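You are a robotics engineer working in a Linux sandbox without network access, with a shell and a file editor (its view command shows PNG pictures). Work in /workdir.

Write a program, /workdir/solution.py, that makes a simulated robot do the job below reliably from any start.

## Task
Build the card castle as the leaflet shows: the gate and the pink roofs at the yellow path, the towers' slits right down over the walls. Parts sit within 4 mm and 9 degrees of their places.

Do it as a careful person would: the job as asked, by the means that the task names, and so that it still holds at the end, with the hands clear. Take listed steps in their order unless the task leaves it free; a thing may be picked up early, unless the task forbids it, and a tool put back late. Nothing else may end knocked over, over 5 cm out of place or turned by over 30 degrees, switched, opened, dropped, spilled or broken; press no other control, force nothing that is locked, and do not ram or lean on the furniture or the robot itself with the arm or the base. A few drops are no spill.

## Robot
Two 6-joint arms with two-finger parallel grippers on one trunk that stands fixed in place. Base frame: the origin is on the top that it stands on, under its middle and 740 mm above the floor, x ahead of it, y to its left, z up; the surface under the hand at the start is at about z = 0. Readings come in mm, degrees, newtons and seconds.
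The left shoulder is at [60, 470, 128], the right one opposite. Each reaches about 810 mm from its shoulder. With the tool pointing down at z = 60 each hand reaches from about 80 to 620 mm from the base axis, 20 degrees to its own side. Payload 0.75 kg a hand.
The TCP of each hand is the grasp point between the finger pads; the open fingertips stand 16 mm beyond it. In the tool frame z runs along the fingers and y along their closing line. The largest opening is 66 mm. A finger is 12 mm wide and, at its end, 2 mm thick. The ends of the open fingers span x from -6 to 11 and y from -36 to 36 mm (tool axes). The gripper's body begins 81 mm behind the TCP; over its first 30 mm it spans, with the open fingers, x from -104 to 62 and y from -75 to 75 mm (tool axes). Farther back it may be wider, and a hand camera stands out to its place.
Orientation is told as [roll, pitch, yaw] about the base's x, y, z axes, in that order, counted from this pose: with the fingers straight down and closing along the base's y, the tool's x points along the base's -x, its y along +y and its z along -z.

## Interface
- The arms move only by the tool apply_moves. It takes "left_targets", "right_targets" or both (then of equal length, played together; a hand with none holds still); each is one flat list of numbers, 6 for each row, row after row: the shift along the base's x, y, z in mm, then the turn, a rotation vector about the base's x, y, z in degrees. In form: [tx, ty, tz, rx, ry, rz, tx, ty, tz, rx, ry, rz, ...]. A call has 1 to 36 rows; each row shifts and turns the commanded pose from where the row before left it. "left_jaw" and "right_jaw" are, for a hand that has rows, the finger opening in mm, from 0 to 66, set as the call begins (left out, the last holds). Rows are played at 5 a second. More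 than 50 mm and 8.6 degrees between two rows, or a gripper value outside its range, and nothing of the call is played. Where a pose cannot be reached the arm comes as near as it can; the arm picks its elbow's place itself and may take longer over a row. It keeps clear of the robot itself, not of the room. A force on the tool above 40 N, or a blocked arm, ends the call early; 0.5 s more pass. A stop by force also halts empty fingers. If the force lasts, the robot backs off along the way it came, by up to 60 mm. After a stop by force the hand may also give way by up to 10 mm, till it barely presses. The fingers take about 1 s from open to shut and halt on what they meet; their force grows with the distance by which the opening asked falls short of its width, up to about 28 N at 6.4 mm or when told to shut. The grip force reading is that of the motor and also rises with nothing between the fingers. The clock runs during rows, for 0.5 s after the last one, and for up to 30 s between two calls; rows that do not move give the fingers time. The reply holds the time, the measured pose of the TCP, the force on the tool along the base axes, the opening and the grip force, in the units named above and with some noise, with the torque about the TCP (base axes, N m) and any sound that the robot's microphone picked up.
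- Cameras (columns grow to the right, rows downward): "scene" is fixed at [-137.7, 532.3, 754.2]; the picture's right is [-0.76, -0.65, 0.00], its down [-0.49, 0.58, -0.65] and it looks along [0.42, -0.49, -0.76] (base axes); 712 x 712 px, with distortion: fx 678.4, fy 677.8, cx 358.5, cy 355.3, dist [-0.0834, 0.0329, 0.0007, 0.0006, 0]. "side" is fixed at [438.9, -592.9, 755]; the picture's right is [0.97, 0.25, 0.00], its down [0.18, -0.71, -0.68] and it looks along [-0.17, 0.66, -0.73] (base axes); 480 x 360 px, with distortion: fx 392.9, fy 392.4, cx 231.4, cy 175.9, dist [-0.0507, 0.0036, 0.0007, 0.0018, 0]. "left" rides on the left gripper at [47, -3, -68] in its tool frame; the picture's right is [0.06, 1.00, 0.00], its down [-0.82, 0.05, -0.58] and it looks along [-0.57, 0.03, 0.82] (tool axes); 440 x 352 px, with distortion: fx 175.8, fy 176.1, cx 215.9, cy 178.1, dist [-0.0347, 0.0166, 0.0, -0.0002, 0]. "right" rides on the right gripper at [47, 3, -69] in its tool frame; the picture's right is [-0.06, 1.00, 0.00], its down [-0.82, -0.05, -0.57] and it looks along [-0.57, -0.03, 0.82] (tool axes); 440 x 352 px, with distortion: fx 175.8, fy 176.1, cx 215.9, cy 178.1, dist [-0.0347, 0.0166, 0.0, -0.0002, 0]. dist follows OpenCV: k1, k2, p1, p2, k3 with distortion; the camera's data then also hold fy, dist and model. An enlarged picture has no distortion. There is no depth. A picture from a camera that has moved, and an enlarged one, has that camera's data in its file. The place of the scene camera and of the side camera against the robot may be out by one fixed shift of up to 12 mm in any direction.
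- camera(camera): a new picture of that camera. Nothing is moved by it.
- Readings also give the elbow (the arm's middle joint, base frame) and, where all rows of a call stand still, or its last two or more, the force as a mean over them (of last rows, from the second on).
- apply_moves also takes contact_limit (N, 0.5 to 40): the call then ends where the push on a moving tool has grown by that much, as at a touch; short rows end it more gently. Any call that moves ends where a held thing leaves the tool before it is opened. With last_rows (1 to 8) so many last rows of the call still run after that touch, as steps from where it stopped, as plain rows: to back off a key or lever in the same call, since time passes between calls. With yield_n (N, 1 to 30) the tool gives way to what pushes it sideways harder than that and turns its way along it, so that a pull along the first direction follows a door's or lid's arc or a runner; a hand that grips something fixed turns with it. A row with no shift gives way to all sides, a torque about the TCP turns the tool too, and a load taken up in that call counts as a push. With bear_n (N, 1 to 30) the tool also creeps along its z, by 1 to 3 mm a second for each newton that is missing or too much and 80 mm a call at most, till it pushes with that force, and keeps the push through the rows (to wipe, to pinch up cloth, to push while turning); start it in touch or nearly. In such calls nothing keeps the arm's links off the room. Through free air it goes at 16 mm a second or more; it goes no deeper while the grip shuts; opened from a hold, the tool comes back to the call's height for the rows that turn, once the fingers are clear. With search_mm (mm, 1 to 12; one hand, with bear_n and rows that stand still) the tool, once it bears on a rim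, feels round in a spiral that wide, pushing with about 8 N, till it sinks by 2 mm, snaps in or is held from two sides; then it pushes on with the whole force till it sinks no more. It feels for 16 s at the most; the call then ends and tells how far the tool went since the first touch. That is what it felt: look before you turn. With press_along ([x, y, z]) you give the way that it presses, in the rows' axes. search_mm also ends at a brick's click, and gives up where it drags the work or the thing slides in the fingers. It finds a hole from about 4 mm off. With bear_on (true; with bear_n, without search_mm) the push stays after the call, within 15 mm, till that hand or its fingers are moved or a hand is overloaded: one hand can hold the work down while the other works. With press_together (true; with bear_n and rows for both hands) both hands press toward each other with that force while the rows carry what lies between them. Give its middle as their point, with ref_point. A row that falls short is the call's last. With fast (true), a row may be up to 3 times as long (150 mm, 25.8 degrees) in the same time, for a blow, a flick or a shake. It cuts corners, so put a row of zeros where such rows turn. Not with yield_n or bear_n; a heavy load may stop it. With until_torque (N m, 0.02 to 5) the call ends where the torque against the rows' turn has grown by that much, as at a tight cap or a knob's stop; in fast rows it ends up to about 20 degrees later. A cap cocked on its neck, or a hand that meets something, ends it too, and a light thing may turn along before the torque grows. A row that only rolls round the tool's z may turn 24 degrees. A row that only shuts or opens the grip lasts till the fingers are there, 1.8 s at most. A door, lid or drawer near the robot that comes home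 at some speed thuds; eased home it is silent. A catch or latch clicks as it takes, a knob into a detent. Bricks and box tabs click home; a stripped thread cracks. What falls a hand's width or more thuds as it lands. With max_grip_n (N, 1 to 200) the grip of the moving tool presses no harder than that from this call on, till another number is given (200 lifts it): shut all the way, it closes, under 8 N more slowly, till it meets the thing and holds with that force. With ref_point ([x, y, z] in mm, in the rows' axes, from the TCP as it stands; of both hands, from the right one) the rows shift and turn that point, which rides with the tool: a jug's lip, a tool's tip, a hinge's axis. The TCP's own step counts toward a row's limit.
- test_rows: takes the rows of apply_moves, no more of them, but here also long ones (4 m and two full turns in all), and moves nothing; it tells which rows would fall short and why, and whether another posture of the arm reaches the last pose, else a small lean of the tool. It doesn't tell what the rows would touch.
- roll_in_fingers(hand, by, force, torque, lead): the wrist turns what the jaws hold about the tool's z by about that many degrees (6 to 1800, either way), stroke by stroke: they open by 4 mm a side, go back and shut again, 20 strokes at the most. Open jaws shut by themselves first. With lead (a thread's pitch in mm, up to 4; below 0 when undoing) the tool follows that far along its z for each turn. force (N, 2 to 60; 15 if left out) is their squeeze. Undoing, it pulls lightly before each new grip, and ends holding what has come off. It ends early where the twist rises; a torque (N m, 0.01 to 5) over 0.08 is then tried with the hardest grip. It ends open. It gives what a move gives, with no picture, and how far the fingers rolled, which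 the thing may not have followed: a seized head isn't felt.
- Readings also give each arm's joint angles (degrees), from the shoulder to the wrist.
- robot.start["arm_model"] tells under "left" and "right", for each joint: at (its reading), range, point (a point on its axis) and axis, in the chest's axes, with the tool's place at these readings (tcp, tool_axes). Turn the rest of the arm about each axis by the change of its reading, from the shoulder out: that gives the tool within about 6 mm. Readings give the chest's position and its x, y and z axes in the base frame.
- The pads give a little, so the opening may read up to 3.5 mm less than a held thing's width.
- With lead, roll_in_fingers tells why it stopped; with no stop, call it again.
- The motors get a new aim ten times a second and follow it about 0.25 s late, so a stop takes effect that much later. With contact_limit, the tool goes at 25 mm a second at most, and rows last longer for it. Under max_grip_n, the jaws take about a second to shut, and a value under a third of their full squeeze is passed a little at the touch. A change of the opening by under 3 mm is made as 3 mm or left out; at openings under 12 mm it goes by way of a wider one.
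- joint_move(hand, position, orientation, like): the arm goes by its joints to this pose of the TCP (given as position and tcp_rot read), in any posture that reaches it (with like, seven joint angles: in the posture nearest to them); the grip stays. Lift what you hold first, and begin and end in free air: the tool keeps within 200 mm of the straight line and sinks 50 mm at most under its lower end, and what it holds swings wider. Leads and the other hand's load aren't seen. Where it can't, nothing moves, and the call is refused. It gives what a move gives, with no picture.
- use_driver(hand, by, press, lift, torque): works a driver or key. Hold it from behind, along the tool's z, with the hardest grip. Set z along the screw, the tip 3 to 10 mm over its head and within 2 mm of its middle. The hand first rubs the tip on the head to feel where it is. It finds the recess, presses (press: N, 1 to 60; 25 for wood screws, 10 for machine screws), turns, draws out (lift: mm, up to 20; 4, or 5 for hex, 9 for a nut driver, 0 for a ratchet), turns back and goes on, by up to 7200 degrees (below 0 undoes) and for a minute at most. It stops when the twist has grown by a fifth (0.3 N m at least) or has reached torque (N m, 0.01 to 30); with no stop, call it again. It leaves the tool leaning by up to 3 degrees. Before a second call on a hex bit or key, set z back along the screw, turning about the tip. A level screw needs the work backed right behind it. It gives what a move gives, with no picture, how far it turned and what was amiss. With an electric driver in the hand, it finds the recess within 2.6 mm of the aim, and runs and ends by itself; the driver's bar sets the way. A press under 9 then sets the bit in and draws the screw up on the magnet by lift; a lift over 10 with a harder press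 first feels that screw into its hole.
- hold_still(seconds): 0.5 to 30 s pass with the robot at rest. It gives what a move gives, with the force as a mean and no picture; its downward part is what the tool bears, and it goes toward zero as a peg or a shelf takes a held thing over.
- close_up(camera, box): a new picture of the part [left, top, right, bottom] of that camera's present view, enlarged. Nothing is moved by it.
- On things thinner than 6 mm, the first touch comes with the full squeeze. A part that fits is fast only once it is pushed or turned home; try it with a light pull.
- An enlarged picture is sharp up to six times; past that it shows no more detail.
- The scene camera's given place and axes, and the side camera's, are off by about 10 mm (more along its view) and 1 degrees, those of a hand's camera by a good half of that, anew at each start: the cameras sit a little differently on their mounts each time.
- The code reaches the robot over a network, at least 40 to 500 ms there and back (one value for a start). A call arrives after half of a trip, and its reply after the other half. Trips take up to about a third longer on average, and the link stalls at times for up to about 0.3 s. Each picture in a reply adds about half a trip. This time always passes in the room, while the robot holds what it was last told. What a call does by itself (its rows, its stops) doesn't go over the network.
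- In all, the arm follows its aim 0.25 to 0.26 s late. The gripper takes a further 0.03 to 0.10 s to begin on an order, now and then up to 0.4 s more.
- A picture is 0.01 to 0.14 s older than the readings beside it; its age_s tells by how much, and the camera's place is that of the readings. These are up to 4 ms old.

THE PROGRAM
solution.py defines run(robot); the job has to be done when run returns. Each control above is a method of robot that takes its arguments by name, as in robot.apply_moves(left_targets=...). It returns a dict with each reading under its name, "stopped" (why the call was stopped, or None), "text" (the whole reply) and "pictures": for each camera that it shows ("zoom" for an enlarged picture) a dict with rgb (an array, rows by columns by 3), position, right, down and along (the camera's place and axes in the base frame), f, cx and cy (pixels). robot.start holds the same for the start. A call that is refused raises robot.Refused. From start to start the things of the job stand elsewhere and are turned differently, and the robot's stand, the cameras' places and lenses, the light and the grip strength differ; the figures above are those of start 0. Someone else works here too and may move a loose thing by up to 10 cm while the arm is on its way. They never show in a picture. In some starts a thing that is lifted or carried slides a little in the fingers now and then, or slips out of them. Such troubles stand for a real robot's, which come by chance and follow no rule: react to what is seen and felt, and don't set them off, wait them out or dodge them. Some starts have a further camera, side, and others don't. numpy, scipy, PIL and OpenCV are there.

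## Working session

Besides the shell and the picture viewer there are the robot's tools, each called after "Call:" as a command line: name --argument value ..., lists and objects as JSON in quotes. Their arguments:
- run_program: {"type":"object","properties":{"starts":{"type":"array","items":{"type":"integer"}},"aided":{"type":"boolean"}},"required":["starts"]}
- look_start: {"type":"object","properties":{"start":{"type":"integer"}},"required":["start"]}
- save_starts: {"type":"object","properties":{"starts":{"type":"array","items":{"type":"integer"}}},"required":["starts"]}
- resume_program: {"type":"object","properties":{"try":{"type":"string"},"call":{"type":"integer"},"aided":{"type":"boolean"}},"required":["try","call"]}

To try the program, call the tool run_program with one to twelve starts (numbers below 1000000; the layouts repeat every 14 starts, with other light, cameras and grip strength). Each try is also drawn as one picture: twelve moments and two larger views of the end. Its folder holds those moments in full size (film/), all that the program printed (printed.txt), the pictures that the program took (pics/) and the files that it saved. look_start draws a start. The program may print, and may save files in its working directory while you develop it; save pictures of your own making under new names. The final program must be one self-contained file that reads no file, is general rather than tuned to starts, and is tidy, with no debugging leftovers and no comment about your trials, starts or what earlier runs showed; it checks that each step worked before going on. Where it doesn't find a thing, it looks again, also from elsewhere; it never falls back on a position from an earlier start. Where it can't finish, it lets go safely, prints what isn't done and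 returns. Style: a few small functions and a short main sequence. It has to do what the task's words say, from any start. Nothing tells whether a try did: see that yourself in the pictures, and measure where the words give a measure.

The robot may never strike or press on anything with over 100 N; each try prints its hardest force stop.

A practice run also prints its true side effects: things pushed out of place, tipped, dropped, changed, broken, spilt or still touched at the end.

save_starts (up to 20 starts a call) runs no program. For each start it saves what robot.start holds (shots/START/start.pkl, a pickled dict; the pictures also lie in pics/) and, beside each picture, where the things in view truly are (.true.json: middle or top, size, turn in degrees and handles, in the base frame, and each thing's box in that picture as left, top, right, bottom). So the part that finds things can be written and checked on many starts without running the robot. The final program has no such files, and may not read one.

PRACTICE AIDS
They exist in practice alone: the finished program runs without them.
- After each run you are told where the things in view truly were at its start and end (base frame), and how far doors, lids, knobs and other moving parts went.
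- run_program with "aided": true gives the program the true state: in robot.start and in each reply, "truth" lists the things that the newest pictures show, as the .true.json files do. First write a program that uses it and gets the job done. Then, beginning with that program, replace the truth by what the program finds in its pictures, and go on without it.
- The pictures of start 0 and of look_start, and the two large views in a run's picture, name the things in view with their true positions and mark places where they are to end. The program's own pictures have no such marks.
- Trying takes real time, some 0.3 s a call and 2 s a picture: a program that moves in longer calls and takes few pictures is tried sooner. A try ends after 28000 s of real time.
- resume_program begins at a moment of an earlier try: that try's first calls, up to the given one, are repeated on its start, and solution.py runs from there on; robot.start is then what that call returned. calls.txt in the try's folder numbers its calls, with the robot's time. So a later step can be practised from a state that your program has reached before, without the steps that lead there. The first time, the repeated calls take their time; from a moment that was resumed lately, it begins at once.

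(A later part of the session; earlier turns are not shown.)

```bash
cd /workdir && sed -n 1490,1970p /tmp/f.py
```

```text
    if seen:
        part.pose = fit.pose
    return seen


def refit_built(table, views, part):
    """Correct the pose of a part in the castle, where a wall may lean either way; whether it was seen."""
    guesses = table.base @ PLACES[part.place] @ part.kind.leans[:1 if table.is_covered(part) else None]
    return refit(table, views, part, [1, 1, 1, 1.5, 1.5, 1.5], guesses, (5, 3), enough=0.35)


def refit_base(table, view, doubt=(3, 3, 1.5, 0.3, 0.3, 1)):
    """Correct the poses of the base and of all that is built on it; whether it was seen."""
    fit = fit_model([view], BASE, table.base, doubt, table.scenery(base=False), (10, 5, 3))
    seen = fit.share > 0.5 and fit.count > 40
    if seen:
        table.move_base(fit.pose)
    return seen


def refit_castle(table, view, place):
    """Correct the castle's pose by the base or, at a roof's place, by the tower under it; whether that was seen."""
    if place < 8:
        return refit_base(table, view)
    tower, = table.supports(place)
    known = tower.pose
    seen = refit(table, [view], tower, [3, 3, 2, 0.3, 0.3, 1], reaches=(12, 6, 3))
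    change, tower.pose = tower.pose @ inv(known), known
    table.move_base(change @ table.base)
    return seen


def align(table, view):
    """Correct a picture's pose so that it shows the base where that is known to be; whether it shows it."""
    known = table.base
    seen = refit_base(table, view, (6, 6, 4, 1, 1, 1.5))
    view.move(known @ inv(table.base))
    table.move_base(known)
    return seen


def inspect(table, arms):
    """Look at the castle with both parked hands; whether its uppermost parts sit in their places."""
    park(table, arms)
    views = [arm.look(apply(table.base, 60 * Z), 300) for arm in arms]
    if not any(refit_base(table, view, (6, 6, 4, 1, 1, 1.5)) for view in views):
        return False
    views, built = [view for view in views if align(table, view)], table.built()
    for part in sorted(built, key=lambda part: -part.place):
        seen = refit_built(table, views, part)
        if not table.is_covered(part) and not (seen and table.is_seated(part, part.place)):
            part.place, part.suspect = None, True
    return table.built() == built


def walk_round(table, arms, point, count=3):
    """Enlarged pictures of a point, taken aslant from sides that lie as far apart as can be."""
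    obstacles, balls, views, turns = table.obstacles(), hand_balls(66), [], []
    choices = [(arm, turn, pointing(point, turn, -40) @ frame(at=[-15, 0, -150]))
               for arm in arms for turn in range(0, 360, 15)]
    choices = [(arm, turn, pose) for arm, turn, pose in choices
               if arm.leeway(raised(pose, (0, 60))).min() > 3 and clearance(obstacles, pose[None], balls) > 15]
    for _ in range(count if choices else 0):
        arm, turn, pose = max(choices, key=lambda choice: min([120] + [abs(wrap(choice[1] - done)) for done in turns])
                              + point[1] * choice[0].side / 10)
        park(table, arms, but=arm)
        travel(table, arm, pose)
        views.append(arm.look(point, 170))
        turns.append(turn)
    return views


def study(table, arms, views, part):
    """Look closely at a part that the pictures leave in doubt, and forget it if it isn't there; whether it is."""
    close = walk_round(table, arms, part.middle)
    for view in close if table.is_on_base(part) else []:
        align(table, view)
    views += close
    part.darkness = part.darkness * (not part.suspect)
    fit = confirm(table, close or views_of(views, part.middle), part, np.array([8, 8, 8, 8, 8, 8]))
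    part.suspect = False
    if fit.share < 0.45 or overlaps(table, part, but=part):
        table.parts.remove(part)
    return part in table.parts


# ---------------------------------------------------------------- taking a part and putting it down

GRIP = 6  # newtons
JOGS = [(0, 0, 0), (0, 0, 0), (0.9, 0.9, 0), (-0.9, -0.9, 0), (0.9, -0.9, 0), (-0.9, 0.9, 0)]


def settle(arm, held, goal, within):
    """Correct the hand's pose till the point that it carries rests at the goal."""
    for _ in range(8):
        miss = gap(arm.pose @ held, goal)
        if np.hypot(*miss[:2]) < within and abs(miss[2]) < 2 * within:
            return
        arm.glide(goal @ inv(held), 3)


def lower(arm, start, goal):
    """Lower the hand in short steps till it is there or is held up; how far it then is above the goal."""
    way, lags, sag = gap(start, goal), [0.0], arm.sag
    count = int(-way[2] / 3) + 1
    for share in [*np.arange(1, count + 1) / count, 1, 1]:
        aim = nudged(start, way * share)
        arm.glide(aim, 1.5)
        lags.append(-gap(arm.pose, aim)[2])
        if min(lags[-2:]) > 3.5 or arm.load > 12 or gap(arm.pose, goal)[2] > -0.8:
            break
    arm.sag = sag
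    return -gap(arm.pose, goal)[2]


def spot(table, arm, part):
    """Correct the pose of a part that lies under the hand."""
    doubt = np.array([5, 5, 4, 3, 3, 4])
    guesses = [nudged(part.pose, table.rng.normal(0, doubt * size)) for size in np.linspace(0, 1.6, 30)]
    if not refit(table, [arm.look(part.middle, 140)], part, doubt, guesses):
        raise Trouble(f"a {part.name} isn't where it was")


def grip(table, move):
    """Come down over the part and shut the fingers on it."""
    arm, part, grasp, grazing = move.arm, move.part, move.grasp, move.manner == "grazing"
    travel(table, arm, shifted(part.pose @ grasp, 55 * Z))
    spot(table, arm, part)
    arm.glide(shifted(part.pose @ grasp, 12 * Z), 8)
    settle(arm, inv(grasp), shifted(part.pose, 12 * Z), 1.5)
    spot(table, arm, part)
    settle(arm, inv(grasp), shifted(part.pose, 10 * Z), 1.5)
    if lower(arm, shifted(part.pose @ grasp, 10 * Z), shifted(part.pose @ grasp, -2 * grazing * Z)) > 3 + 3 * grazing:
        raise Trouble("the fingers met something")
    arm.set_jaw(0, rows=8, max_grip_n=GRIP)
    for _ in range(3 * grazing):
        if arm.opening > move.holds.width + 1:  # the fingertips stick to the ground
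            arm.glide(shifted(arm.pose, Z), 0.2)
    arm.part, arm.held, arm.holds, part.place = part, inv(arm.pose) @ part.pose, move.holds, None


def pick(table, move):
    """Take the part and lift it."""
    grip(table, move)
    move.arm.glide(shifted(move.arm.pose, 18 * Z), 3)
    move.arm.glide(shifted(move.arm.pose, 30 * Z), 8)
    check_hold(table, move.arm)


def drag(table, move):
    """Draw the part along without lifting it."""
    grip(table, move)
    move.arm.part = None  # it stays on the ground, so there is never anything to put down
    move.arm.glide(move.goal @ move.grasp, 2)
    move.part.pose = move.goal
    move.arm.set_jaw(move.holds.opening)
    move.arm.glide(shifted(move.arm.pose, 50 * Z), 5)


def watch(arm):
    """An enlarged picture of the held part's lower end and what is round it."""
    view = arm.look(apply(arm.pose @ arm.held, 0.3 * arm.part.kind.top * Z), 150)
    arm.part.pose = arm.pose @ arm.held
    return view


def is_holding(arm):
    return arm.part is not None and abs(arm.opening - arm.holds.width + 1) < 5


def check_hold(table, arm):
    """See how the part sits in the fingers, where it may have swung or slid."""
    if not is_holding(arm):
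        raise Trouble(f"the {arm.part.name} isn't in the fingers")
    view, pivot = watch(arm), frame(at=[3.5, 0, 13])
    guesses = [shifted(arm.pose @ pivot @ frame(swing * Y) @ inv(pivot) @ arm.held, slide * Z)
               for swing in sorted(range(-60, 61, 6), key=abs) for slide in (0, 6, -6, 12, -12)]
    if not refit(table, [view], arm.part, [3, 3, 3, 4, 4, 4], guesses):
        raise Trouble(f"the {arm.part.name} has slipped")
    if arm.part.kind is TOWER:
        find_slits(table, [view], arm.part)
        refit(table, [view], arm.part, [3, 3, 3, 4, 4, 4])
    arm.held = inv(arm.pose) @ arm.part.pose


def entry_offset(table, place):
    """The shift and turn (base's axes) that bring a place's part over the tops of the parts that it has to meet."""
    offset = np.zeros(6)
    for part in table.supports(place):
        pose, seat = inv(table.base) @ part.pose, PLACES[part.place]
        if part.kind is WALL:
            top = apply(PLACES[place], WALL_SHOULDER * Z)
            offset[:3] += seat[:3, 1] * ((pose[:3, 3] - top) @ pose[:3, 1]) * np.sign(pose[:3, 1] @ seat[:3, 1])
        else:
            offset[:3] += apply(pose, TOWER_TOP * Z) - apply(seat, TOWER_TOP * Z)
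    return offset


def vantage(table, arm, near, points):
    """A free pose, not far from another one, from which the hand camera sees the points past the held part."""
    steps = table.rng.normal([0, 0, 40, 0, 0, 0], [50, 50, 25, 12, 12, 12], (600, 6))
    steps[::3, 3:] *= 2.5
    poses = np.array([nudged(near, step) for step in steps])
    free = (arm.leeway(poses) > 2) & (clearance(table.obstacles(arm.part), poses, bulk(arm)) > 20)

    def merit(pose):
        lens, hand = arm.sight(pose), [(arm.part.kind.solids, pose @ arm.held), (finger_model(arm.opening), pose)]
        hidden = cast_rays(hand, lens.eye, unit(points - lens.eye))[0] >= 0
        detour = np.linalg.norm(gap(near, pose) * [1, 1, 1, 4, 4, 4])
        return (lens.holds(lens.project(points), 20) & ~hidden).mean() - detour / 500

    return max(poses[free][:200], key=merit, default=near)


def size_up(table, arm, place, hover):
    """From beside a place, correct the poses of the castle and of the parts that the held one has to meet."""
    site, entry = table.base @ PLACES[place], arm.part.kind.entry
    travel(table, arm, vantage(table, arm, hover, apply(site, grid([-20, 10, 40], [-20, 10, 40], [0, entry]))))
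    arm.part.pose = arm.pose @ arm.held
    if not refit_castle(table, arm.look(), place):
        raise Trouble("the castle isn't where it was")
    view = arm.look(apply(site, [15, 15, 0.6 * entry]), 170)
    refit_castle(table, view, place)
    for part in table.supports(place):
        refit_built(table, [view], part)


def sink_to(table, arm, place, aim, height):
    """Bring the held part down to a pose on the base, jogging it where it catches; whether it got there."""
    part, sag, free = arm.part, arm.sag, height > arm.part.kind.entry
    for attempt, jog in enumerate(JOGS):
        goal = table.base @ shifted(aim, jog) @ inv(arm.held)
        if any(jog) and not free:
            arm.sag = sag
            arm.glide(shifted(goal, (arm.pose[2, 3] - goal[2, 3] + 3) * Z), 1.5)
        arm.glide(goal, 1.5 if gap(arm.pose, goal)[2] > -10 else 3)
        view = watch(arm)
        refit_castle(table, view, place)
        seen = refit(table, [view], part, [2, 2, 2, 3, 3, 3], raised(part.pose, (0, 4, 8, -4, 12)))
        miss, slide = gap(part.pose, table.base @ aim), gap(arm.pose @ arm.held, part.pose)
        if not seen or np.hypot(*slide[3:5]) > 7:
            return False
        free = height - max(miss[2], 0) > part.kind.entry
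        if free or np.abs(slide).max() > 2:
            arm.held = inv(arm.pose) @ part.pose
        astray = free and height < part.kind.entry + 5 and np.hypot(*miss[:2]) > 1.5
        if (miss[2] > (-2 if height else -1.2) and not astray) or (attempt and miss[2] > -2.5):
            return True
    return False


def insert(table, arm, place, seat):
    """Lower the held part into its seat, looking after each step; whether it went in."""
    offset = entry_offset(table, place)
    return all(sink_to(table, arm, place, shifted(nudged(seat, share * offset), height * Z), height)
               for height, share in arm.part.kind.way_in)


def let_go(arm):
    arm.glide(shifted(arm.pose, 1.5 * Z), 0.45, jaw=arm.holds.opening)
    arm.part = None
    arm.glide(shifted(arm.pose, 15 * Z), 3)
    with contextlib.suppress(Trouble):  # as far as the arm can
        arm.glide(shifted(arm.pose, 35 * Z), 10)


def build_in(table, arm, place):
    """Carry the held part to its place in the castle and put it in."""
    part, kind, unseen = arm.part, arm.part.kind, False
    for _ in range(6):
        place, seat = easiest_seat(table, arm, place)
        if kind is TOWER or unseen:
            size_up(table, arm, place, shifted(table.base @ seat, (kind.entry + 20) * Z) @ inv(arm.held))
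        over = shifted(nudged(seat, entry_offset(table, place)), (kind.entry + 20) * Z)
        travel(table, arm, table.base @ over @ inv(arm.held))
        check_hold(table, arm)
        if np.abs(gap(part.pose, table.base @ over)[3:]).max() > 5:
            continue
        if not (refit_castle(table, arm.look(), place) or kind is TOWER or unseen):
            unseen = True
        elif insert(table, arm, place, seat):
            part.place = place
            return let_go(arm)
        else:
            arm.glide(shifted(arm.pose, (kind.entry + 20 - gap(table.base @ seat, arm.pose @ arm.held)[2]) * Z), 3)
            check_hold(table, arm)
    raise Trouble(f"the {part.name} doesn't go in")


def set_down(table, arms, arm, goal=None):
    """Leave the held part on the table: at the goal, if there is one and the hand can still take it there."""
    for arrived in (False, True, True, True):
        if goal is None or easiest_goal(table, arm, goal[None], 0) is None:
            goals, costs = resting_poses(table, arms, arm.part)
            best = easiest_goal(table, arm, goals, costs)
            if best is None:
                break
            goal = goals[best]
        elif arrived:
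            start = shifted(goal, 10 * Z) @ inv(arm.held)
            arm.glide(start, 4)
            lower(arm, start, goal @ inv(arm.held))
            arm.part.pose = settled(arm.part.kind, goal)
            return let_go(arm)
        travel(table, arm, shifted(goal, 35 * Z) @ inv(arm.held))
        with contextlib.suppress(Trouble):
            check_hold(table, arm)
    raise Trouble(f"there is nowhere to put the {arm.part.name}")


def choose_move(table, arms):
    """The most wanted move that an arm can really make."""
    for _ in range(12):
        move = next(filter(None, possible_moves(table, arms, *table.work_left()[0])), None)
        if move is None:
            break
        park(table, arms, but=move.arm)
        move.arm.set_jaw(move.holds.opening)
        barred = [pose for pose in (move.part.pose @ move.grasp, move.goal @ move.grasp) if not move.arm.reaches(pose)]
        if not barred:
            return move
        table.refused += barred
    raise Trouble(f"no {table.work_left()[0][0]} can be taken")


def make_move(table, arms):
    """Build the next part in, or first move one that is in the way or lies badly."""
    move = choose_move(table, arms)
    move.part.suspect = True
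    if move.manner == "dragging":
        drag(table, move)
    elif move.place is None:
        pick(table, move)
        set_down(table, arms, move.arm, move.goal)
    else:
        pick(table, move)
        build_in(table, move.arm, move.place)
    move.part.suspect, move.part.moves = False, move.part.moves + 1
    if move.place is None and not study(table, arms, [], move.part):
        raise Trouble(f"the {move.part.name} didn't stay where it was put")
    if move.place is not None and not inspect(table, arms):
        raise Trouble("not all that is built sits in its place")


def free_hand(table, arms, arm):
    """After trouble, put down what the hand still holds, open it and raise it."""
    if is_holding(arm):
        with contextlib.suppress(Trouble):
            set_down(table, arms, arm)
    if is_holding(arm):
        height = apply(arm.pose @ arm.held, arm.part.kind.cloud)[:, 2].min()
        lower(arm, arm.pose, shifted(arm.pose, -max(height - 3, 1) * Z))
    arm.set_jaw(min(66, arm.opening + 8), rows=3)
    arm.part = None
    arm.glide(shifted(arm.pose, np.clip(200 - arm.pose[2, 3], 0, 80) * Z), 6)


# ---------------------------------------------------------------- looking over the table, and the job itself

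PATIENCE = 7  # how many troubles to bear at one stage of the castle

# Stances (x, y, z, turn, lean) to take pictures from; the low ones are for the empty base only.
REST = 280, 450, 300, 0, 0
HIGH_TOUR = [(330, 420, 290, -140, -5), (340, 260, 290, -175, -10), (330, 90, 290, -160, 0),
             PARKED, (330, 130, 290, -60, 0), (250, 330, 300, -20, -5), (200, 150, 300, 0, -10),
             (220, 130, 280, 65, -10), (160, 210, 290, 90, -5), (150, 260, 280, -140, -15)]
LOW_TOUR = [(210, 400, 300, -90, 0), (210, 290, 300, -90, 10), (200, 300, 260, -180, 0), (200, 150, 260, -180, 0),
            (170, 0, 190, -180, -25), (190, -20, 180, -90, -25), (210, 170, 290, -90, 10), (140, 20, 180, 0, 30),
            (190, -10, 180, 30, 18)]


def tour(arm, stances, jitter=np.zeros(5)):
    views = []
    for stance in stances:
        with contextlib.suppress(Trouble):
            arm.swing(arm.stance(*stance + jitter))
        views.append(arm.look())
    arm.swing(arm.stance(*REST))
    return views


def get_bearings(table, arms):
    """Calibrate cameras and arms on the base; the pictures taken for that."""
    views = []
    for arm in arms:
        x, y, z = arm.pose[:3, 3]
        arm.glide(shifted(arm.pose, [min(x, 330) - x, 0, max(0, 280 - z) * (abs(y) > 200)]), 40)
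        arm.swing(arm.stance(*REST), jaw=66)
    for arm in arms:
        for stance in LOW_TOUR[:4]:
            arm.swing(arm.stance(*stance))
            if calibrate_camera(arm):
                break
        own = tour(arm, LOW_TOUR) + tour(arm, HIGH_TOUR)
        calibrate_colours(arm, own)
        views += own
    table.base = calibrate_arms(arms, views)
    return views


def look_again(table, arms):
    """New pictures of the whole table, from stances a little off the earlier ones."""
    inspect(table, arms)
    for arm in arms:
        arm.swing(arm.stance(*REST), jaw=66)
    jitter = table.rng.uniform([-10, 0, 0, -15, -6], [10, 25, 15, 15, 6])
    views = [view for arm in arms for view in tour(arm, HIGH_TOUR, jitter)]
    near, scenery = views_of(views, table.base[:3, 3], 8), table.scenery(base=False)
    fit = fit_model(near, BASE, table.base, [6, 6, 2, 0.3, 0.3, 2], scenery, (10, 5, 3))
    if fit.share < 0.55:
        fits = [fit_model(near, BASE, found.pose, [9, 9, 9, 3, 3, 3]) for found in map(find_base, near) if found]
        if not fits:
            raise Trouble("the base isn't seen")
        fit = max(fits, key=lambda fit: fit.count)
        fit.pose = path_first(fit.pose, views)
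    table.move_base(fit.pose)
    return views


def check_loose(table, views):
    """Forget the loose parts that the pictures don't show where they were; those that need a closer look."""
    doubtful = []
    for part in table.loose():
        fit = fit_model(views_of(views, part.middle), part.kind.solids, part.pose, [4, 4, 4, 3, 3, 3],
                        table.scenery(but=part), (4, 3))
        if fit.share < 0.45 or np.abs(gap(part.pose, fit.pose)).max() > 10:
            table.parts.remove(part)
        elif fit.share < 0.6 or part.suspect:
            doubtful.append(part)
    return doubtful


def take_stock(table, arms, views):
    """Find out from the pictures where every part is, and which ones sit in their places."""
    doubtful, phantoms = check_loose(table, views), []
    for enough in (0.58, 0.48):
        if len(table.parts) < len(PLACES):
            votes = Votes(views, table.parts)
            table.leaflet = find_leaflet(views, votes, table.rng) if table.leaflet is None else table.leaflet
            doubtful += find_parts(table, views, votes, enough, phantoms)
        phantoms, doubtful = [part for part in doubtful if not study(table, arms, views, part)], []
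    walls = table.of_kind(WALL)
    if walls and not any(wall.gate for wall in walls):
        darkness = [door_darkness(table, views, wall) for wall in walls]
        walls[np.argmax(darkness)].gate = max(darkness) > 0.3
    if table.spots is None:
        table.spots = resting_spots(table, arms, Votes(views, table.parts).flat_spots())
        table.rack = table.slots()
    for name, places in table.work_left():
        for part, place in itertools.product(table.loose(), places):
            if part.name == name and table.is_seated(part, place):
                part.place = place


def run(robot):
    table, arms = Table(), [Arm(robot, name) for name in ("left", "right")]
    troubles = []  # for each, how many parts had been built in
    while troubles.count(len(table.built())) < PATIENCE:
        try:
            take_stock(table, arms, get_bearings(table, arms) if table.base is None else look_again(table, arms))
            if len(table.parts) < len(PLACES) and troubles.count(len(table.built())) < 3:
                raise Trouble("not all parts are seen")
            while table.work_left():
                make_move(table, arms)
            if not inspect(table, arms):
                raise Trouble("not all that is built sits in its place")
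            print("The castle is built.")
            return
        except (Trouble, robot.Refused, ValueError) as trouble:  # the last comes from pictures that show too little
            print(f"Looking again: {trouble}.")
            troubles.append(len(table.built()))
            table.mishaps += [arm.pose for arm in arms]
            for arm in arms:
                with contextlib.suppress(Trouble, robot.Refused, ValueError):
                    free_hand(table, arms, arm)
    print("Not done:", ", ".join(f"{len(places)} x {name}" for name, places in table.work_left()) or "the last check")
```

```bash
cd /workdir && cp -r src /tmp/src_054 && python3 dev/final.py && python3 -c "import ast;ast.parse(open('solution.py').read())" && grep -n "open(\|log(\|# dev\|truth" solution.py; cp solution.py /tmp/final_a.py; ls dev
```

```text
1966 lines
68:# Each paint is a stretch in the plane of log(red / green), log(blue / green), with a spread.
107:        log = np.log(rgb)
108:        self.colour = np.dstack([np.log(rgb.mean(2)), log[..., 0] - log[..., 1] - cast[0],
a1.py
a2.py
b1.py
b2.py
b3.py
c1.py
c2.py
c3.py
c4.py
c5.py
cal.py
calls.py
cat.py
catch.py
d1.py
d10.py
d2.py
d3.py
d4.py
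d5.py
d6.py
d7.py
d8.py
d9.py
det.py
e1.py
e2.py
e3.py
e4.py
e5.py
e6.py
env.py
f1.py
fc.py
final.py
fr.py
fr2.py
fr3.py
gz.py
hdr.py
ins.py
jt.py
k.py
kin0.py
l1.py
l2.py
lay.py
lg.sh
mc.py
mc2.py
mc3.py
mem.py
mk.sh
mv.py
oor.py
p1.py
p2.py
p3.py
p4.py
p5.py
p6.py
p7.py
p8.py
p9.py
pf.py
plot.py
pr.py
pts.py
rect.py
rel.py
replay.py
s1.py
s2.py
shapes0.py
sheet.py
shots.py
st.py
sv.py
t1.py
t2.py
t3.py
tr.py
v1.py
w1.py
x1.py
x10.py
x11.py
x12.py
x13.py
x14.py
x2.py
x3.py
x4.py
x5.py
x6.py
x7.py
x8.py
x9.py
```

Call:
run_program --starts '[200,201,202,203,204,205,206,207,208,209,210,211]' --aided false

```text
start 200: the program ran to its end; ended at 913 s after 695 calls; force stops 0; side effects: none; picture: runs/055_start200/film.png
truly, at the start (base frame, mm): castle base middle [182.0, 39.0, 10.0], turned -89.0 degrees; gate wall middle [35.0, 258.0, 38.0], turned -94.0 degrees; slit tower middle [160.0, 359.0, 50.0], turned -141.0 degrees; pink tower roof middle [3.0, -152.0, 39.0], turned -32.0 degrees; castle wall middle [80.0, 255.0, 38.0], turned -94.0 degrees; slit tower middle [232.0, 218.0, 54.0], turned 59.0 degrees; pink tower roof middle [117.0, -260.0, 39.0], turned 84.0 degrees; castle wall middle [125.0, 252.0, 38.0], turned -94.0 degrees; slit tower middle [244.0, -189.0, 54.0], turned -57.0 degrees; blue tower roof middle [2.0, -288.0, 39.0], turned -18.0 degrees; castle wall middle [-10.0, 262.0, 38.0], turned -94.0 degrees; slit tower middle [186.0, -257.0, 54.0], turned -103.0 degrees; blue tower roof middle [125.0, -120.0, 36.0], turned -176.0 degrees; coin chute middle [330.0, -645.0, 46.0], turned -180.0 degrees
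truly, at the end (base frame, mm): castle base middle [182.0, 39.0, 10.0], turned -89.0 degrees; gate wall middle [117.0, 39.0, 44.0], turned -89.0 degrees; slit tower middle [116.0, 103.0, 60.0], turned -89.0 degrees; pink tower roof middle [117.0, 103.0, 130.0], turned -49.0 degrees; castle wall middle [182.0, 104.0, 44.0], turned 1.0 degrees; slit tower middle [246.0, 105.0, 60.0], turned -179.0 degrees; pink tower roof middle [119.0, -27.0, 130.0], turned 86.0 degrees; castle wall middle [247.0, 40.0, 44.0], turned -89.0 degrees; slit tower middle [119.0, -27.0, 60.0], turned 1.0 degrees; blue tower roof middle [248.0, -25.0, 130.0], turned -61.0 degrees; castle wall middle [182.0, -26.0, 44.0], turned 0.0 degrees; slit tower middle [248.0, -25.0, 60.0], turned 91.0 degrees; blue tower roof middle [246.0, 105.0, 130.0], turned -170.0 degrees; tower board middle [122.0, -217.0, 3.0], turned -96.0 degrees; wall board middle [105.0, 253.0, 10.0], turned -94.0 degrees; castle leaflet middle [498.0, -4.0, 133.0], turned -81.0 degrees
The castle is built.

start 201: the program ran to its end; ended at 1228 s after 842 calls; force stops 0; side effects: none; picture: runs/055_start201/film.png
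truly, at the start (base frame, mm): castle base middle [166.0, 21.0, 10.0], turned -87.0 degrees; gate wall middle [54.0, 255.0, 38.0], turned -85.0 degrees; slit tower middle [189.0, 336.0, 54.0], turned 81.0 degrees; pink tower roof middle [13.0, -168.0, 39.0], turned 106.0 degrees; castle wall middle [99.0, 259.0, 38.0], turned -85.0 degrees; slit tower middle [195.0, 246.0, 54.0], turned 18.0 degrees; pink tower roof middle [136.0, -308.0, 36.0], turned 5.0 degrees; castle wall middle [144.0, 263.0, 38.0], turned -85.0 degrees; slit tower middle [320.0, -85.0, 22.0], turned 100.0 degrees; blue tower roof middle [-8.0, -290.0, 39.0], turned 96.0 degrees; castle wall middle [10.0, 251.0, 38.0], turned -85.0 degrees; slit tower middle [217.0, -368.0, 22.0], turned 3.0 degrees; blue tower roof middle [125.0, -167.0, 39.0], turned 90.0 degrees; castle leaflet middle [470.0, -91.0, 133.0], turned -85.0 degrees; tower board middle [125.0, -210.0, 3.0], turned -90.0 degrees; coin chute middle [330.0, -645.0, 46.0], turned 180.0 degrees
truly, at the end (base frame, mm): castle base middle [166.0, 21.0, 10.0], turned -87.0 degrees; gate wall middle [101.0, 18.0, 44.0], turned -87.0 degrees; slit tower middle [228.0, 90.0, 60.0], turned -176.0 degrees; pink tower roof middle [98.0, 82.0, 130.0], turned 102.0 degrees; castle wall middle [231.0, 24.0, 44.0], turned -87.0 degrees; slit tower middle [235.0, -40.0, 60.0], turned 95.0 degrees; pink tower roof middle [105.0, -48.0, 130.0], turned 51.0 degrees; castle wall middle [162.0, 86.0, 44.0], turned 4.0 degrees; slit tower middle [105.0, -47.0, 60.0], turned 4.0 degrees; blue tower roof middle [228.0, 90.0, 130.0], turned 42.0 degrees; castle wall middle [169.0, -44.0, 44.0], turned 3.0 degrees; slit tower middle [98.0, 82.0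, 60.0], turned -88.0 degrees; blue tower roof middle [235.0, -41.0, 130.0], turned 76.0 degrees; castle leaflet middle [470.0, -91.0, 133.0], turned -85.0 degrees; wall board middle [124.0, 261.0, 10.0], turned -85.0 degrees; tower board middle [125.0, -210.0, 3.0], turned -90.0 degrees
Looking again: a pink roof isn't where it was.
The castle is built.

start 202: the program ran to its end; ended at 1075 s after 755 calls; force stops 0; side effects: none; picture: runs/055_start202/film.png
truly, at the start (base frame, mm): castle base middle [166.0, 26.0, 10.0], turned -90.0 degrees; gate wall middle [74.0, 264.0, 38.0], turned -90.0 degrees; slit tower middle [217.0, 312.0, 54.0], turned 156.0 degrees; pink tower roof middle [20.0, -148.0, 39.0], turned -84.0 degrees; castle wall middle [119.0, 264.0, 38.0], turned -90.0 degrees; slit tower middle [209.0, 192.0, 54.0], turned -135.0 degrees; pink tower roof middle [140.0, -248.0, 39.0], turned 82.0 degrees; castle wall middle [164.0, 264.0, 38.0], turned -90.0 degrees; slit tower middle [258.0, -146.0, 54.0], turned 157.0 degrees; blue tower roof middle [16.0, -285.0, 36.0], turned 112.0 degrees; castle wall middle [29.0, 265.0, 38.0], turned -90.0 degrees; slit tower middle [256.0, -259.0, 54.0], turned -142.0 degrees; blue tower roof middle [153.0, -163.0, 39.0], turned 82.0 degrees; wall board middle [144.0, 264.0, 10.0], turned -90.0 degrees; coin chute middle [330.0, -645.0, 46.0], turned 180.0 degrees; tower board middle [147.0, -205.0, 3.0], turned -98.0 degrees
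truly, at the end (base frame, mm): castle base middle [166.0, 25.0, 10.0], turned -90.0 degrees; gate wall middle [101.0, 26.0, 44.0], turned -90.0 degrees; slit tower middle [232.0, 90.0, 60.0], turned -180.0 degrees; pink tower roof middle [101.0, -39.0, 130.0], turned -84.0 degrees; castle wall middle [168.0, 90.0, 44.0], turned 0.0 degrees; slit tower middle [102.0, 91.0, 60.0], turned -90.0 degrees; pink tower roof middle [102.0, 90.0, 130.0], turned 45.0 degrees; castle wall middle [231.0, 25.0, 44.0], turned -91.0 degrees; slit tower middle [231.0, -40.0, 60.0], turned 90.0 degrees; blue tower roof middle [232.0, 89.0, 130.0], turned 40.0 degrees; castle wall middle [167.0, -40.0, 44.0], turned 0.0 degrees; slit tower middle [101.0, -39.0, 60.0], turned 1.0 degrees; blue tower roof middle [231.0, -40.0, 130.0], turned 69.0 degrees; castle leaflet middle [455.0, 47.0, 133.0], turned -78.0 degrees; wall board middle [144.0, 264.0, 10.0], turned -90.0 degrees; tower board middle [147.0, -205.0, 3.0], turned -98.0 degrees
Looking again: a pink roof isn't where it was.
The castle is built.

start 203: the program ran to its end; ended at 1207 s after 763 calls; force stops 0; side effects: none; picture: runs/055_start203/film.png
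truly, at the start (base frame, mm): castle base middle [192.0, 28.0, 10.0], turned 79.0 degrees; gate wall middle [245.0, -200.0, 38.0], turned 90.0 degrees; slit tower middle [101.0, -330.0, 48.0], turned 141.0 degrees; pink tower roof middle [299.0, 231.0, 39.0], turned -49.0 degrees; castle wall middle [200.0, -200.0, 38.0], turned 90.0 degrees; slit tower middle [37.0, -135.0, 54.0], turned -165.0 degrees; pink tower roof middle [178.0, 326.0, 39.0], turned 26.0 degrees; castle wall middle [155.0, -200.0, 38.0], turned 90.0 degrees; slit tower middle [43.0, 233.0, 54.0], turned -164.0 degrees; blue tower roof middle [284.0, 319.0, 39.0], turned 40.0 degrees; castle wall middle [290.0, -200.0, 38.0], turned 90.0 degrees; slit tower middle [-42.0, 274.0, 22.0], turned -97.0 degrees; blue tower roof middle [171.0, 227.0, 39.0], turned -92.0 degrees; tower board middle [173.0, 270.0, 3.0], turned 88.0 degrees; wall board middle [175.0, -200.0, 10.0], turned 90.0 degrees
truly, at the end (base frame, mm): castle base middle [192.0, 28.0, 10.0], turned 79.0 degrees; gate wall middle [256.0, 15.0, 44.0], turned 79.0 degrees; slit tower middle [244.0, -48.0, 60.0], turned 80.0 degrees; pink tower roof middle [244.0, -47.0, 130.0], turned 101.0 degrees; castle wall middle [128.0, 40.0, 44.0], turned 79.0 degrees; slit tower middle [268.0, 79.0, 60.0], turned 169.0 degrees; pink tower roof middle [269.0, 79.0, 130.0], turned 39.0 degrees; castle wall middle [204.0, 92.0, 44.0], turned -11.0 degrees; slit tower middle [141.0, 104.0, 60.0], turned -99.0 degrees; blue tower roof middle [116.0, -23.0, 130.0], turned -10.0 degrees; castle wall middle [180.0, -36.0, 44.0], turned -11.0 degrees; slit tower middle [116.0, -23.0, 60.0], turned -11.0 degrees; blue tower roof middle [141.0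, 105.0, 130.0], turned -117.0 degrees; tower board middle [173.0, 270.0, 3.0], turned 88.0 degrees; wall board middle [175.0, -200.0, 10.0], turned 90.0 degrees
The castle is built.

start 204: the program ran to its end; ended at 1090 s after 700 calls; force stops 0; side effects: none; picture: runs/055_start204/film.png
truly, at the start (base frame, mm): castle base middle [169.0, -32.0, 10.0], turned -93.0 degrees; gate wall middle [77.0, 184.0, 38.0], turned -87.0 degrees; slit tower middle [236.0, 327.0, 48.0], turned -120.0 degrees; pink tower roof middle [6.0, -196.0, 39.0], turned 75.0 degrees; castle wall middle [122.0, 187.0, 38.0], turned -87.0 degrees; slit tower middle [216.0, 168.0, 54.0], turned -19.0 degrees; pink tower roof middle [166.0, -272.0, 39.0], turned 96.0 degrees; castle wall middle [167.0, 189.0, 38.0], turned -87.0 degrees; slit tower middle [235.0, -191.0, 54.0], turned 2.0 degrees; blue tower roof middle [-18.0, -288.0, 36.0], turned -43.0 degrees; castle wall middle [32.0, 182.0, 38.0], turned -87.0 degrees; slit tower middle [248.0, -318.0, 54.0], turned 156.0 degrees; blue tower roof middle [143.0, -200.0, 39.0], turned -97.0 degrees; castle leaflet middle [485.0, -133.0, 133.0], turned -109.0 degrees; tower board middle [137.0, -264.0, 3.0], turned -93.0 degrees; coin chute middle [330.0, -695.0, 46.0], turned 180.0 degrees
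truly, at the end (base frame, mm): castle base middle [169.0, -33.0, 10.0], turned -93.0 degrees; gate wall middle [104.0, -29.0, 44.0], turned -94.0 degrees; slit tower middle [238.0, 28.0, 60.0], turned 176.0 degrees; pink tower roof middle [109.0, 36.0, 130.0], turned 72.0 degrees; castle wall middle [234.0, -36.0, 44.0], turned -94.0 degrees; slit tower middle [108.0, 36.0, 60.0], turned -94.0 degrees; pink tower roof middle [101.0, -94.0, 130.0], turned 64.0 degrees; castle wall middle [172.0, 32.0, 44.0], turned -3.0 degrees; slit tower middle [100.0, -94.0, 60.0], turned -3.0 degrees; blue tower roof middle [238.0, 28.0, 130.0], turned -97.0 degrees; castle wall middle [165.0, -98.0, 44.0], turned -4.0 degrees; slit tower middle [230.0, -101.0, 60.0], turned 87.0 degrees; blue tower roof middle [230.0, -100.0, 130.0], turned -118.0 degrees; castle leaflet middle [485.0, -133.0, 133.0], turned -109.0 degrees; tower board middle [137.0, -264.0, 3.0], turned -93.0 degrees; wall board middle [147.0, 188.0, 10.0], turned -87.0 degrees
The castle is built.

start 205: the program ran to its end; ended at 935 s after 700 calls; force stops 0; side effects: none; picture: runs/055_start205/film.png
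truly, at the start (base frame, mm): castle base middle [181.0, 2.0, 10.0], turned -93.0 degrees; gate wall middle [87.0, 210.0, 38.0], turned -87.0 degrees; slit tower middle [198.0, 372.0, 48.0], turned -21.0 degrees; pink tower roof middle [21.0, -141.0, 39.0], turned 20.0 degrees; castle wall middle [132.0, 213.0, 38.0], turned -87.0 degrees; slit tower middle [265.0, 186.0, 54.0], turned 48.0 degrees; pink tower roof middle [136.0, -275.0, 39.0], turned 81.0 degrees; castle wall middle [177.0, 215.0, 38.0], turned -87.0 degrees; slit tower middle [275.0, -210.0, 54.0], turned 21.0 degrees; blue tower roof middle [-17.0, -263.0, 36.0], turned 0.0 degrees; castle wall middle [42.0, 208.0, 38.0], turned -87.0 degrees; slit tower middle [213.0, -270.0, 54.0], turned -101.0 degrees; blue tower roof middle [150.0, -190.0, 39.0], turned 81.0 degrees; coin chute middle [330.0, -645.0, 46.0], turned -180.0 degrees; tower board middle [143.0, -232.0, 3.0], turned -99.0 degrees; wall board middle [157.0, 214.0, 10.0], turned -87.0 degrees
truly, at the end (base frame, mm): castle base middle [181.0, 2.0, 10.0], turned -93.0 degrees; gate wall middle [116.0, 5.0, 44.0], turned -93.0 degrees; slit tower middle [249.0, 64.0, 60.0], turned 176.0 degrees; pink tower roof middle [120.0, 69.0, 130.0], turned 15.0 degrees; castle wall middle [185.0, 67.0, 44.0], turned -3.0 degrees; slit tower middle [120.0, 70.0, 60.0], turned -93.0 degrees; pink tower roof middle [114.0, -60.0, 130.0], turned 80.0 degrees; castle wall middle [246.0, -2.0, 44.0], turned -93.0 degrees; slit tower middle [113.0, -60.0, 60.0], turned -2.0 degrees; blue tower roof middle [250.0, 63.0, 130.0], turned -28.0 degrees; castle wall middle [177.0, -63.0, 44.0], turned -3.0 degrees; slit tower middle [243.0, -66.0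, 60.0], turned 87.0 degrees; blue tower roof middle [243.0, -66.0, 130.0], turned 66.0 degrees; castle leaflet middle [503.0, -87.0, 133.0], turned -76.0 degrees; wall board middle [157.0, 214.0, 10.0], turned -87.0 degrees; tower board middle [143.0, -233.0, 3.0], turned -99.0 degrees
The castle is built.

start 206: the program ran to its end; ended at 1297 s after 770 calls; force stops 0; side effects: none; picture: runs/055_start206/film.png
truly, at the start (base frame, mm): castle base middle [184.0, -7.0, 10.0], turned -91.0 degrees; gate wall middle [87.0, 215.0, 38.0], turned -94.0 degrees; slit tower middle [236.0, 273.0, 54.0], turned 144.0 degrees; pink tower roof middle [0.0, -174.0, 36.0], turned -8.0 degrees; castle wall middle [132.0, 211.0, 38.0], turned -94.0 degrees; slit tower middle [217.0, 152.0, 54.0], turned -13.0 degrees; pink tower roof middle [145.0, -345.0, 39.0], turned -26.0 degrees; castle wall middle [177.0, 208.0, 38.0], turned -94.0 degrees; slit tower middle [224.0, -122.0, 31.0], turned 7.0 degrees; blue tower roof middle [14.0, -282.0, 39.0], turned 0.0 degrees; castle wall middle [42.0, 218.0, 38.0], turned -94.0 degrees; slit tower middle [226.0, -305.0, 54.0], turned -118.0 degrees; blue tower roof middle [148.0, -222.0, 39.0], turned 85.0 degrees; tower board middle [144.0, -264.0, 3.0], turned -95.0 degrees; wall board middle [157.0, 210.0, 10.0], turned -94.0 degrees; castle leaflet middle [461.0, -93.0, 133.0], turned -96.0 degrees
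truly, at the end (base frame, mm): castle base middle [184.0, -7.0, 10.0], turned -91.0 degrees; gate wall middle [119.0, -5.0, 44.0], turned -92.0 degrees; slit tower middle [250.0, 56.0, 60.0], turned 178.0 degrees; pink tower roof middle [121.0, 60.0, 130.0], turned 31.0 degrees; castle wall middle [185.0, 58.0, 44.0], turned -2.0 degrees; slit tower middle [121.0, 60.0, 60.0], turned -92.0 degrees; pink tower roof middle [118.0, -71.0, 130.0], turned -45.0 degrees; castle wall middle [249.0, -7.0, 44.0], turned -92.0 degrees; slit tower middle [247.0, -73.0, 60.0], turned 89.0 degrees; blue tower roof middle [251.0, 56.0, 130.0], turned -62.0 degrees; castle wall middle [183.0, -72.0, 44.0], turned -2.0 degrees; slit tower middle [117.0, -70.0, 60.0], turned -1.0 degrees; blue tower roof middle [247.0, -73.0, 130.0], turned 54.0 degrees; castle leaflet middle [461.0, -93.0, 133.0], turned -96.0 degrees; tower board middle [144.0, -264.0, 3.0], turned -95.0 degrees; wall board middle [157.0, 210.0, 10.0], turned -94.0 degrees
The castle is built.

start 207: the program ran to its end; ended at 929 s after 702 calls; force stops 0; side effects: none; picture: runs/055_start207/film.png
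truly, at the start (base frame, mm): castle base middle [173.0, -42.0, 10.0], turned 85.0 degrees; gate wall middle [38.0, 201.0, 38.0], turned -90.0 degrees; slit tower middle [190.0, 285.0, 54.0], turned 29.0 degrees; pink tower roof middle [7.0, -256.0, 39.0], turned -172.0 degrees; castle wall middle [83.0, 202.0, 38.0], turned -90.0 degrees; slit tower middle [204.0, 160.0, 54.0], turned 110.0 degrees; pink tower roof middle [104.0, -298.0, 39.0], turned 89.0 degrees; castle wall middle [128.0, 202.0, 38.0], turned -90.0 degrees; slit tower middle [212.0, -204.0, 54.0], turned -147.0 degrees; blue tower roof middle [2.0, -330.0, 39.0], turned 5.0 degrees; castle wall middle [-7.0, 201.0, 38.0], turned -90.0 degrees; slit tower middle [168.0, -290.0, 54.0], turned -5.0 degrees; blue tower roof middle [105.0, -212.0, 39.0], turned 89.0 degrees; coin chute middle [330.0, -695.0, 46.0], turned -180.0 degrees; green coin tube middle [208.0, -802.0, 35.0], turned 90.0 degrees; tower board middle [104.0, -255.0, 3.0], turned -91.0 degrees
truly, at the end (base frame, mm): castle base middle [173.0, -43.0, 10.0], turned 85.0 degrees; gate wall middle [238.0, -48.0, 44.0], turned -95.0 degrees; slit tower middle [115.0, 28.0, 60.0], turned -96.0 degrees; pink tower roof middle [244.0, 15.0, 130.0], turned 138.0 degrees; castle wall middle [168.0, -108.0, 44.0], turned -5.0 degrees; slit tower middle [244.0, 16.0, 60.0], turned 175.0 degrees; pink tower roof middle [232.0, -114.0, 130.0], turned 96.0 degrees; castle wall middle [178.0, 22.0, 44.0], turned -6.0 degrees; slit tower middle [232.0, -113.0, 60.0], turned 85.0 degrees; blue tower roof middle [115.0, 27.0, 130.0], turned -46.0 degrees; castle wall middle [109.0, -37.0, 44.0], turned -95.0 degrees; slit tower middle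 [103.0, -102.0, 60.0], turned -4.0 degrees; blue tower roof middle [103.0, -102.0, 130.0], turned 74.0 degrees; castle leaflet middle [422.0, -80.0, 133.0], turned -86.0 degrees; tower board middle [104.0, -255.0, 3.0], turned -91.0 degrees; wall board middle [108.0, 202.0, 10.0], turned -90.0 degrees
The castle is built.

start 208: the program ran to its end; ended at 1213 s after 775 calls; force stops 0; side effects: none; picture: runs/055_start208/film.png
truly, at the start (base frame, mm): castle base middle [160.0, 20.0, 10.0], turned -90.0 degrees; gate wall middle [50.0, 239.0, 38.0], turned -85.0 degrees; slit tower middle [228.0, 409.0, 22.0], turned -163.0 degrees; pink tower roof middle [44.0, -112.0, 36.0], turned 4.0 degrees; castle wall middle [95.0, 243.0, 38.0], turned -85.0 degrees; slit tower middle [227.0, 173.0, 54.0], turned 120.0 degrees; pink tower roof middle [125.0, -253.0, 39.0], turned 90.0 degrees; castle wall middle [140.0, 247.0, 38.0], turned -85.0 degrees; slit tower middle [198.0, -82.0, 34.0], turned 173.0 degrees; blue tower roof middle [4.0, -257.0, 39.0], turned -32.0 degrees; castle wall middle [6.0, 235.0, 38.0], turned -85.0 degrees; slit tower middle [251.0, -370.0, 22.0], turned 22.0 degrees; blue tower roof middle [125.0, -167.0, 39.0], turned 90.0 degrees; coin chute middle [330.0, -645.0, 46.0], turned -180.0 degrees; tower board middle [125.0, -210.0, 3.0], turned -90.0 degrees; green coin tube middle [208.0, -752.0, 35.0], turned 90.0 degrees
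truly, at the end (base frame, mm): castle base middle [161.0, 13.0, 10.0], turned -91.0 degrees; gate wall middle [96.0, 15.0, 44.0], turned -91.0 degrees; slit tower middle [98.0, 80.0, 60.0], turned -91.0 degrees; pink tower roof middle [98.0, 79.0, 130.0], turned 23.0 degrees; castle wall middle [226.0, 11.0, 44.0], turned -92.0 degrees; slit tower middle [225.0, -53.0, 60.0], turned 91.0 degrees; pink tower roof middle [95.0, -50.0, 130.0], turned 43.0 degrees; castle wall middle [163.0, 78.0, 44.0], turned -2.0 degrees; slit tower middle [227.0, 77.0, 60.0], turned 180.0 degrees; blue tower roof middle [228.0, 77.0, 130.0], turned -68.0 degrees; castle wall middle [160.0, -52.0, 44.0], turned -1.0 degrees; slit tower middle [95.0, -50.0, 60.0], turned -1.0 degrees; blue tower roof middle [225.0, -53.0, 130.0], turned 95.0 degrees; tower board middle [125.0, -210.0, 3.0], turned -90.0 degrees; wall board middle [120.0, 245.0, 10.0], turned -85.0 degrees; castle leaflet middle [432.0, 5.0, 133.0], turned -105.0 degrees
The castle is built.

start 209: the program ran to its end; ended at 1043 s after 720 calls; force stops 0; side effects: none; picture: runs/055_start209/film.png
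truly, at the start (base frame, mm): castle base middle [184.0, -36.0, 10.0], turned -91.0 degrees; gate wall middle [56.0, 208.0, 38.0], turned -92.0 degrees; slit tower middle [219.0, 276.0, 54.0], turned 19.0 degrees; pink tower roof middle [22.0, -195.0, 39.0], turned -159.0 degrees; castle wall middle [101.0, 206.0, 38.0], turned -92.0 degrees; slit tower middle [360.0, 99.0, 22.0], turned 29.0 degrees; pink tower roof middle [134.0, -275.0, 39.0], turned 173.0 degrees; castle wall middle [146.0, 204.0, 38.0], turned -92.0 degrees; slit tower middle [212.0, -214.0, 54.0], turned -17.0 degrees; blue tower roof middle [3.0, -309.0, 39.0], turned -45.0 degrees; castle wall middle [11.0, 210.0, 38.0], turned -92.0 degrees; slit tower middle [255.0, -325.0, 54.0], turned 166.0 degrees; blue tower roof middle [134.0, -193.0, 39.0], turned -53.0 degrees; tower board middle [135.0, -256.0, 3.0], turned -88.0 degrees; coin chute middle [330.0, -695.0, 46.0], turned 180.0 degrees; castle leaflet middle [509.0, -66.0, 133.0], turned -84.0 degrees
truly, at the end (base frame, mm): castle base middle [184.0, -36.0, 10.0], turned -91.0 degrees; gate wall middle [120.0, -34.0, 44.0], turned -91.0 degrees; slit tower middle [251.0, 28.0, 60.0], turned 179.0 degrees; pink tower roof middle [122.0, 30.0, 130.0], turned -157.0 degrees; castle wall middle [186.0, 29.0, 44.0], turned -1.0 degrees; slit tower middle [121.0, 30.0, 60.0], turned -91.0 degrees; pink tower roof middle [119.0, -99.0, 130.0], turned 148.0 degrees; castle wall middle [250.0, -38.0, 44.0], turned -91.0 degrees; slit tower middle [119.0, -99.0, 60.0], turned 1.0 degrees; blue tower roof middle [251.0, 27.0, 130.0], turned -120.0 degrees; castle wall middle [183.0, -101.0, 44.0], turned -1.0 degrees; slit tower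 middle [248.0, -102.0, 60.0], turned 88.0 degrees; blue tower roof middle [248.0, -101.0, 130.0], turned -69.0 degrees; castle leaflet middle [509.0, -66.0, 133.0], turned -84.0 degrees; tower board middle [135.0, -256.0, 3.0], turned -88.0 degrees; wall board middle [126.0, 205.0, 10.0], turned -92.0 degrees
The castle is built.

start 210: the program ran to its end; ended at 1567 s after 845 calls; force stops 0; side effects: none; picture: runs/055_start210/film.png
truly, at the start (base frame, mm): castle base middle [216.0, -49.0, 10.0], turned -91.0 degrees; gate wall middle [305.0, -262.0, 38.0], turned 91.0 degrees; slit tower middle [126.0, -329.0, 54.0], turned -120.0 degrees; pink tower roof middle [331.0, 156.0, 39.0], turned -110.0 degrees; castle wall middle [260.0, -262.0, 38.0], turned 91.0 degrees; slit tower middle [158.0, -217.0, 54.0], turned 116.0 degrees; pink tower roof middle [207.0, 243.0, 39.0], turned -67.0 degrees; castle wall middle [215.0, -263.0, 38.0], turned 91.0 degrees; slit tower middle [10.0, 195.0, 22.0], turned -78.0 degrees; blue tower roof middle [352.0, 271.0, 39.0], turned -75.0 degrees; castle wall middle [350.0, -261.0, 38.0], turned 91.0 degrees; slit tower middle [107.0, 293.0, 54.0], turned 130.0 degrees; blue tower roof middle [202.0, 112.0, 36.0], turned -134.0 degrees; wall board middle [235.0, -263.0, 10.0], turned 91.0 degrees; tower board middle [219.0, 214.0, 3.0], turned 92.0 degrees
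truly, at the end (base frame, mm): castle base middle [216.0, -49.0, 10.0], turned -91.0 degrees; gate wall middle [151.0, -48.0, 44.0], turned 89.0 degrees; slit tower middle [280.0, -114.0, 60.0], turned 89.0 degrees; pink tower roof middle [151.0, -114.0, 130.0], turned -89.0 degrees; castle wall middle [281.0, -49.0, 44.0], turned 90.0 degrees; slit tower middle [151.0, -113.0, 60.0], turned -1.0 degrees; pink tower roof middle [152.0, 17.0, 130.0], turned -114.0 degrees; castle wall middle [218.0, 16.0, 44.0], turned -1.0 degrees; slit tower middle [152.0, 17.0, 60.0], turned -91.0 degrees; blue tower roof middle [281.0, 16.0, 130.0], turned -152.0 degrees; castle wall middle [216.0, -114.0, 44.0], turned -180.0 degrees; slit tower middle [281.0, 15.0, 60.0], turned 179.0 degrees; blue tower roof middle [281.0, -114.0, 130.0], turned -147.0 degrees; wall board middle [235.0, -263.0, 10.0], turned 91.0 degrees; tower board middle [219.0, 214.0, 3.0], turned 92.0 degrees
Looking again: a tower isn't where it was.
The castle is built.

start 211: the program ran to its end; ended at 1277 s after 768 calls; force stops 0; side effects: none; picture: runs/055_start211/film.png
truly, at the start (base frame, mm): castle base middle [210.0, -4.0, 10.0], turned -92.0 degrees; gate wall middle [55.0, 200.0, 38.0], turned -90.0 degrees; slit tower middle [239.0, 270.0, 54.0], turned -45.0 degrees; pink tower roof middle [44.0, -201.0, 39.0], turned 79.0 degrees; castle wall middle [100.0, 200.0, 38.0], turned -90.0 degrees; slit tower middle [257.0, 141.0, 54.0], turned 93.0 degrees; pink tower roof middle [153.0, -305.0, 39.0], turned -18.0 degrees; castle wall middle [145.0, 200.0, 38.0], turned -90.0 degrees; slit tower middle [309.0, -152.0, 22.0], turned 158.0 degrees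; blue tower roof middle [28.0, -286.0, 39.0], turned 79.0 degrees; castle wall middle [10.0, 200.0, 38.0], turned -90.0 degrees; slit tower middle [307.0, -313.0, 44.0], turned -93.0 degrees; blue tower roof middle [133.0, -218.0, 39.0], turned 79.0 degrees; tower board middle [125.0, -260.0, 3.0], turned -101.0 degrees; castle leaflet middle [443.0, -105.0, 133.0], turned -94.0 degrees; wall board middle [125.0, 200.0, 10.0], turned -90.0 degrees
truly, at the end (base frame, mm): castle base middle [210.0, -4.0, 10.0], turned -92.0 degrees; gate wall middle [146.0, -3.0, 44.0], turned -92.0 degrees; slit tower middle [277.0, 59.0, 60.0], turned 178.0 degrees; pink tower roof middle [149.0, 62.0, 130.0], turned 65.0 degrees; castle wall middle [213.0, 61.0, 44.0], turned -2.0 degrees; slit tower middle [273.0, -71.0, 60.0], turned 89.0 degrees; pink tower roof middle [144.0, -67.0, 130.0], turned -59.0 degrees; castle wall middle [275.0, -6.0, 44.0], turned -91.0 degrees; slit tower middle [148.0, 63.0, 60.0], turned -92.0 degrees; blue tower roof middle [277.0, 59.0, 130.0], turned -14.0 degrees; castle wall middle [209.0, -69.0, 44.0], turned -1.0 degrees; slit tower middle [144.0, -67.0, 60.0], turned -2.0 degrees; blue tower roof middle [274.0, -71.0, 130.0], turned 84.0 degrees; castle leaflet middle [443.0, -105.0, 133.0], turned -94.0 degrees; tower board middle [125.0, -260.0, 3.0], turned -101.0 degrees; wall board middle [125.0, 200.0, 10.0], turned -90.0 degrees
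The castle is built.
```

```bash
cd /workdir && ls runs/055_start210 runs/055_start210/film | head -40; cat runs/055_start210/printed.txt; grep -rl "truly, at the end" runs/055_start210 | head
```

```text
runs/055_start210:
calls.txt
film
film.png
pics
printed.txt
solution.py

runs/055_start210/film:
00_0s.png
01_38s.png
02_88s.png
03_131s.png
04_237s.png
05_345s.png
06_540s.png
07_748s.png
08_924s.png
09_1084s.png
10_1340s.png
11_1567s.png
Looking again: a tower isn't where it was.
The castle is built.
```

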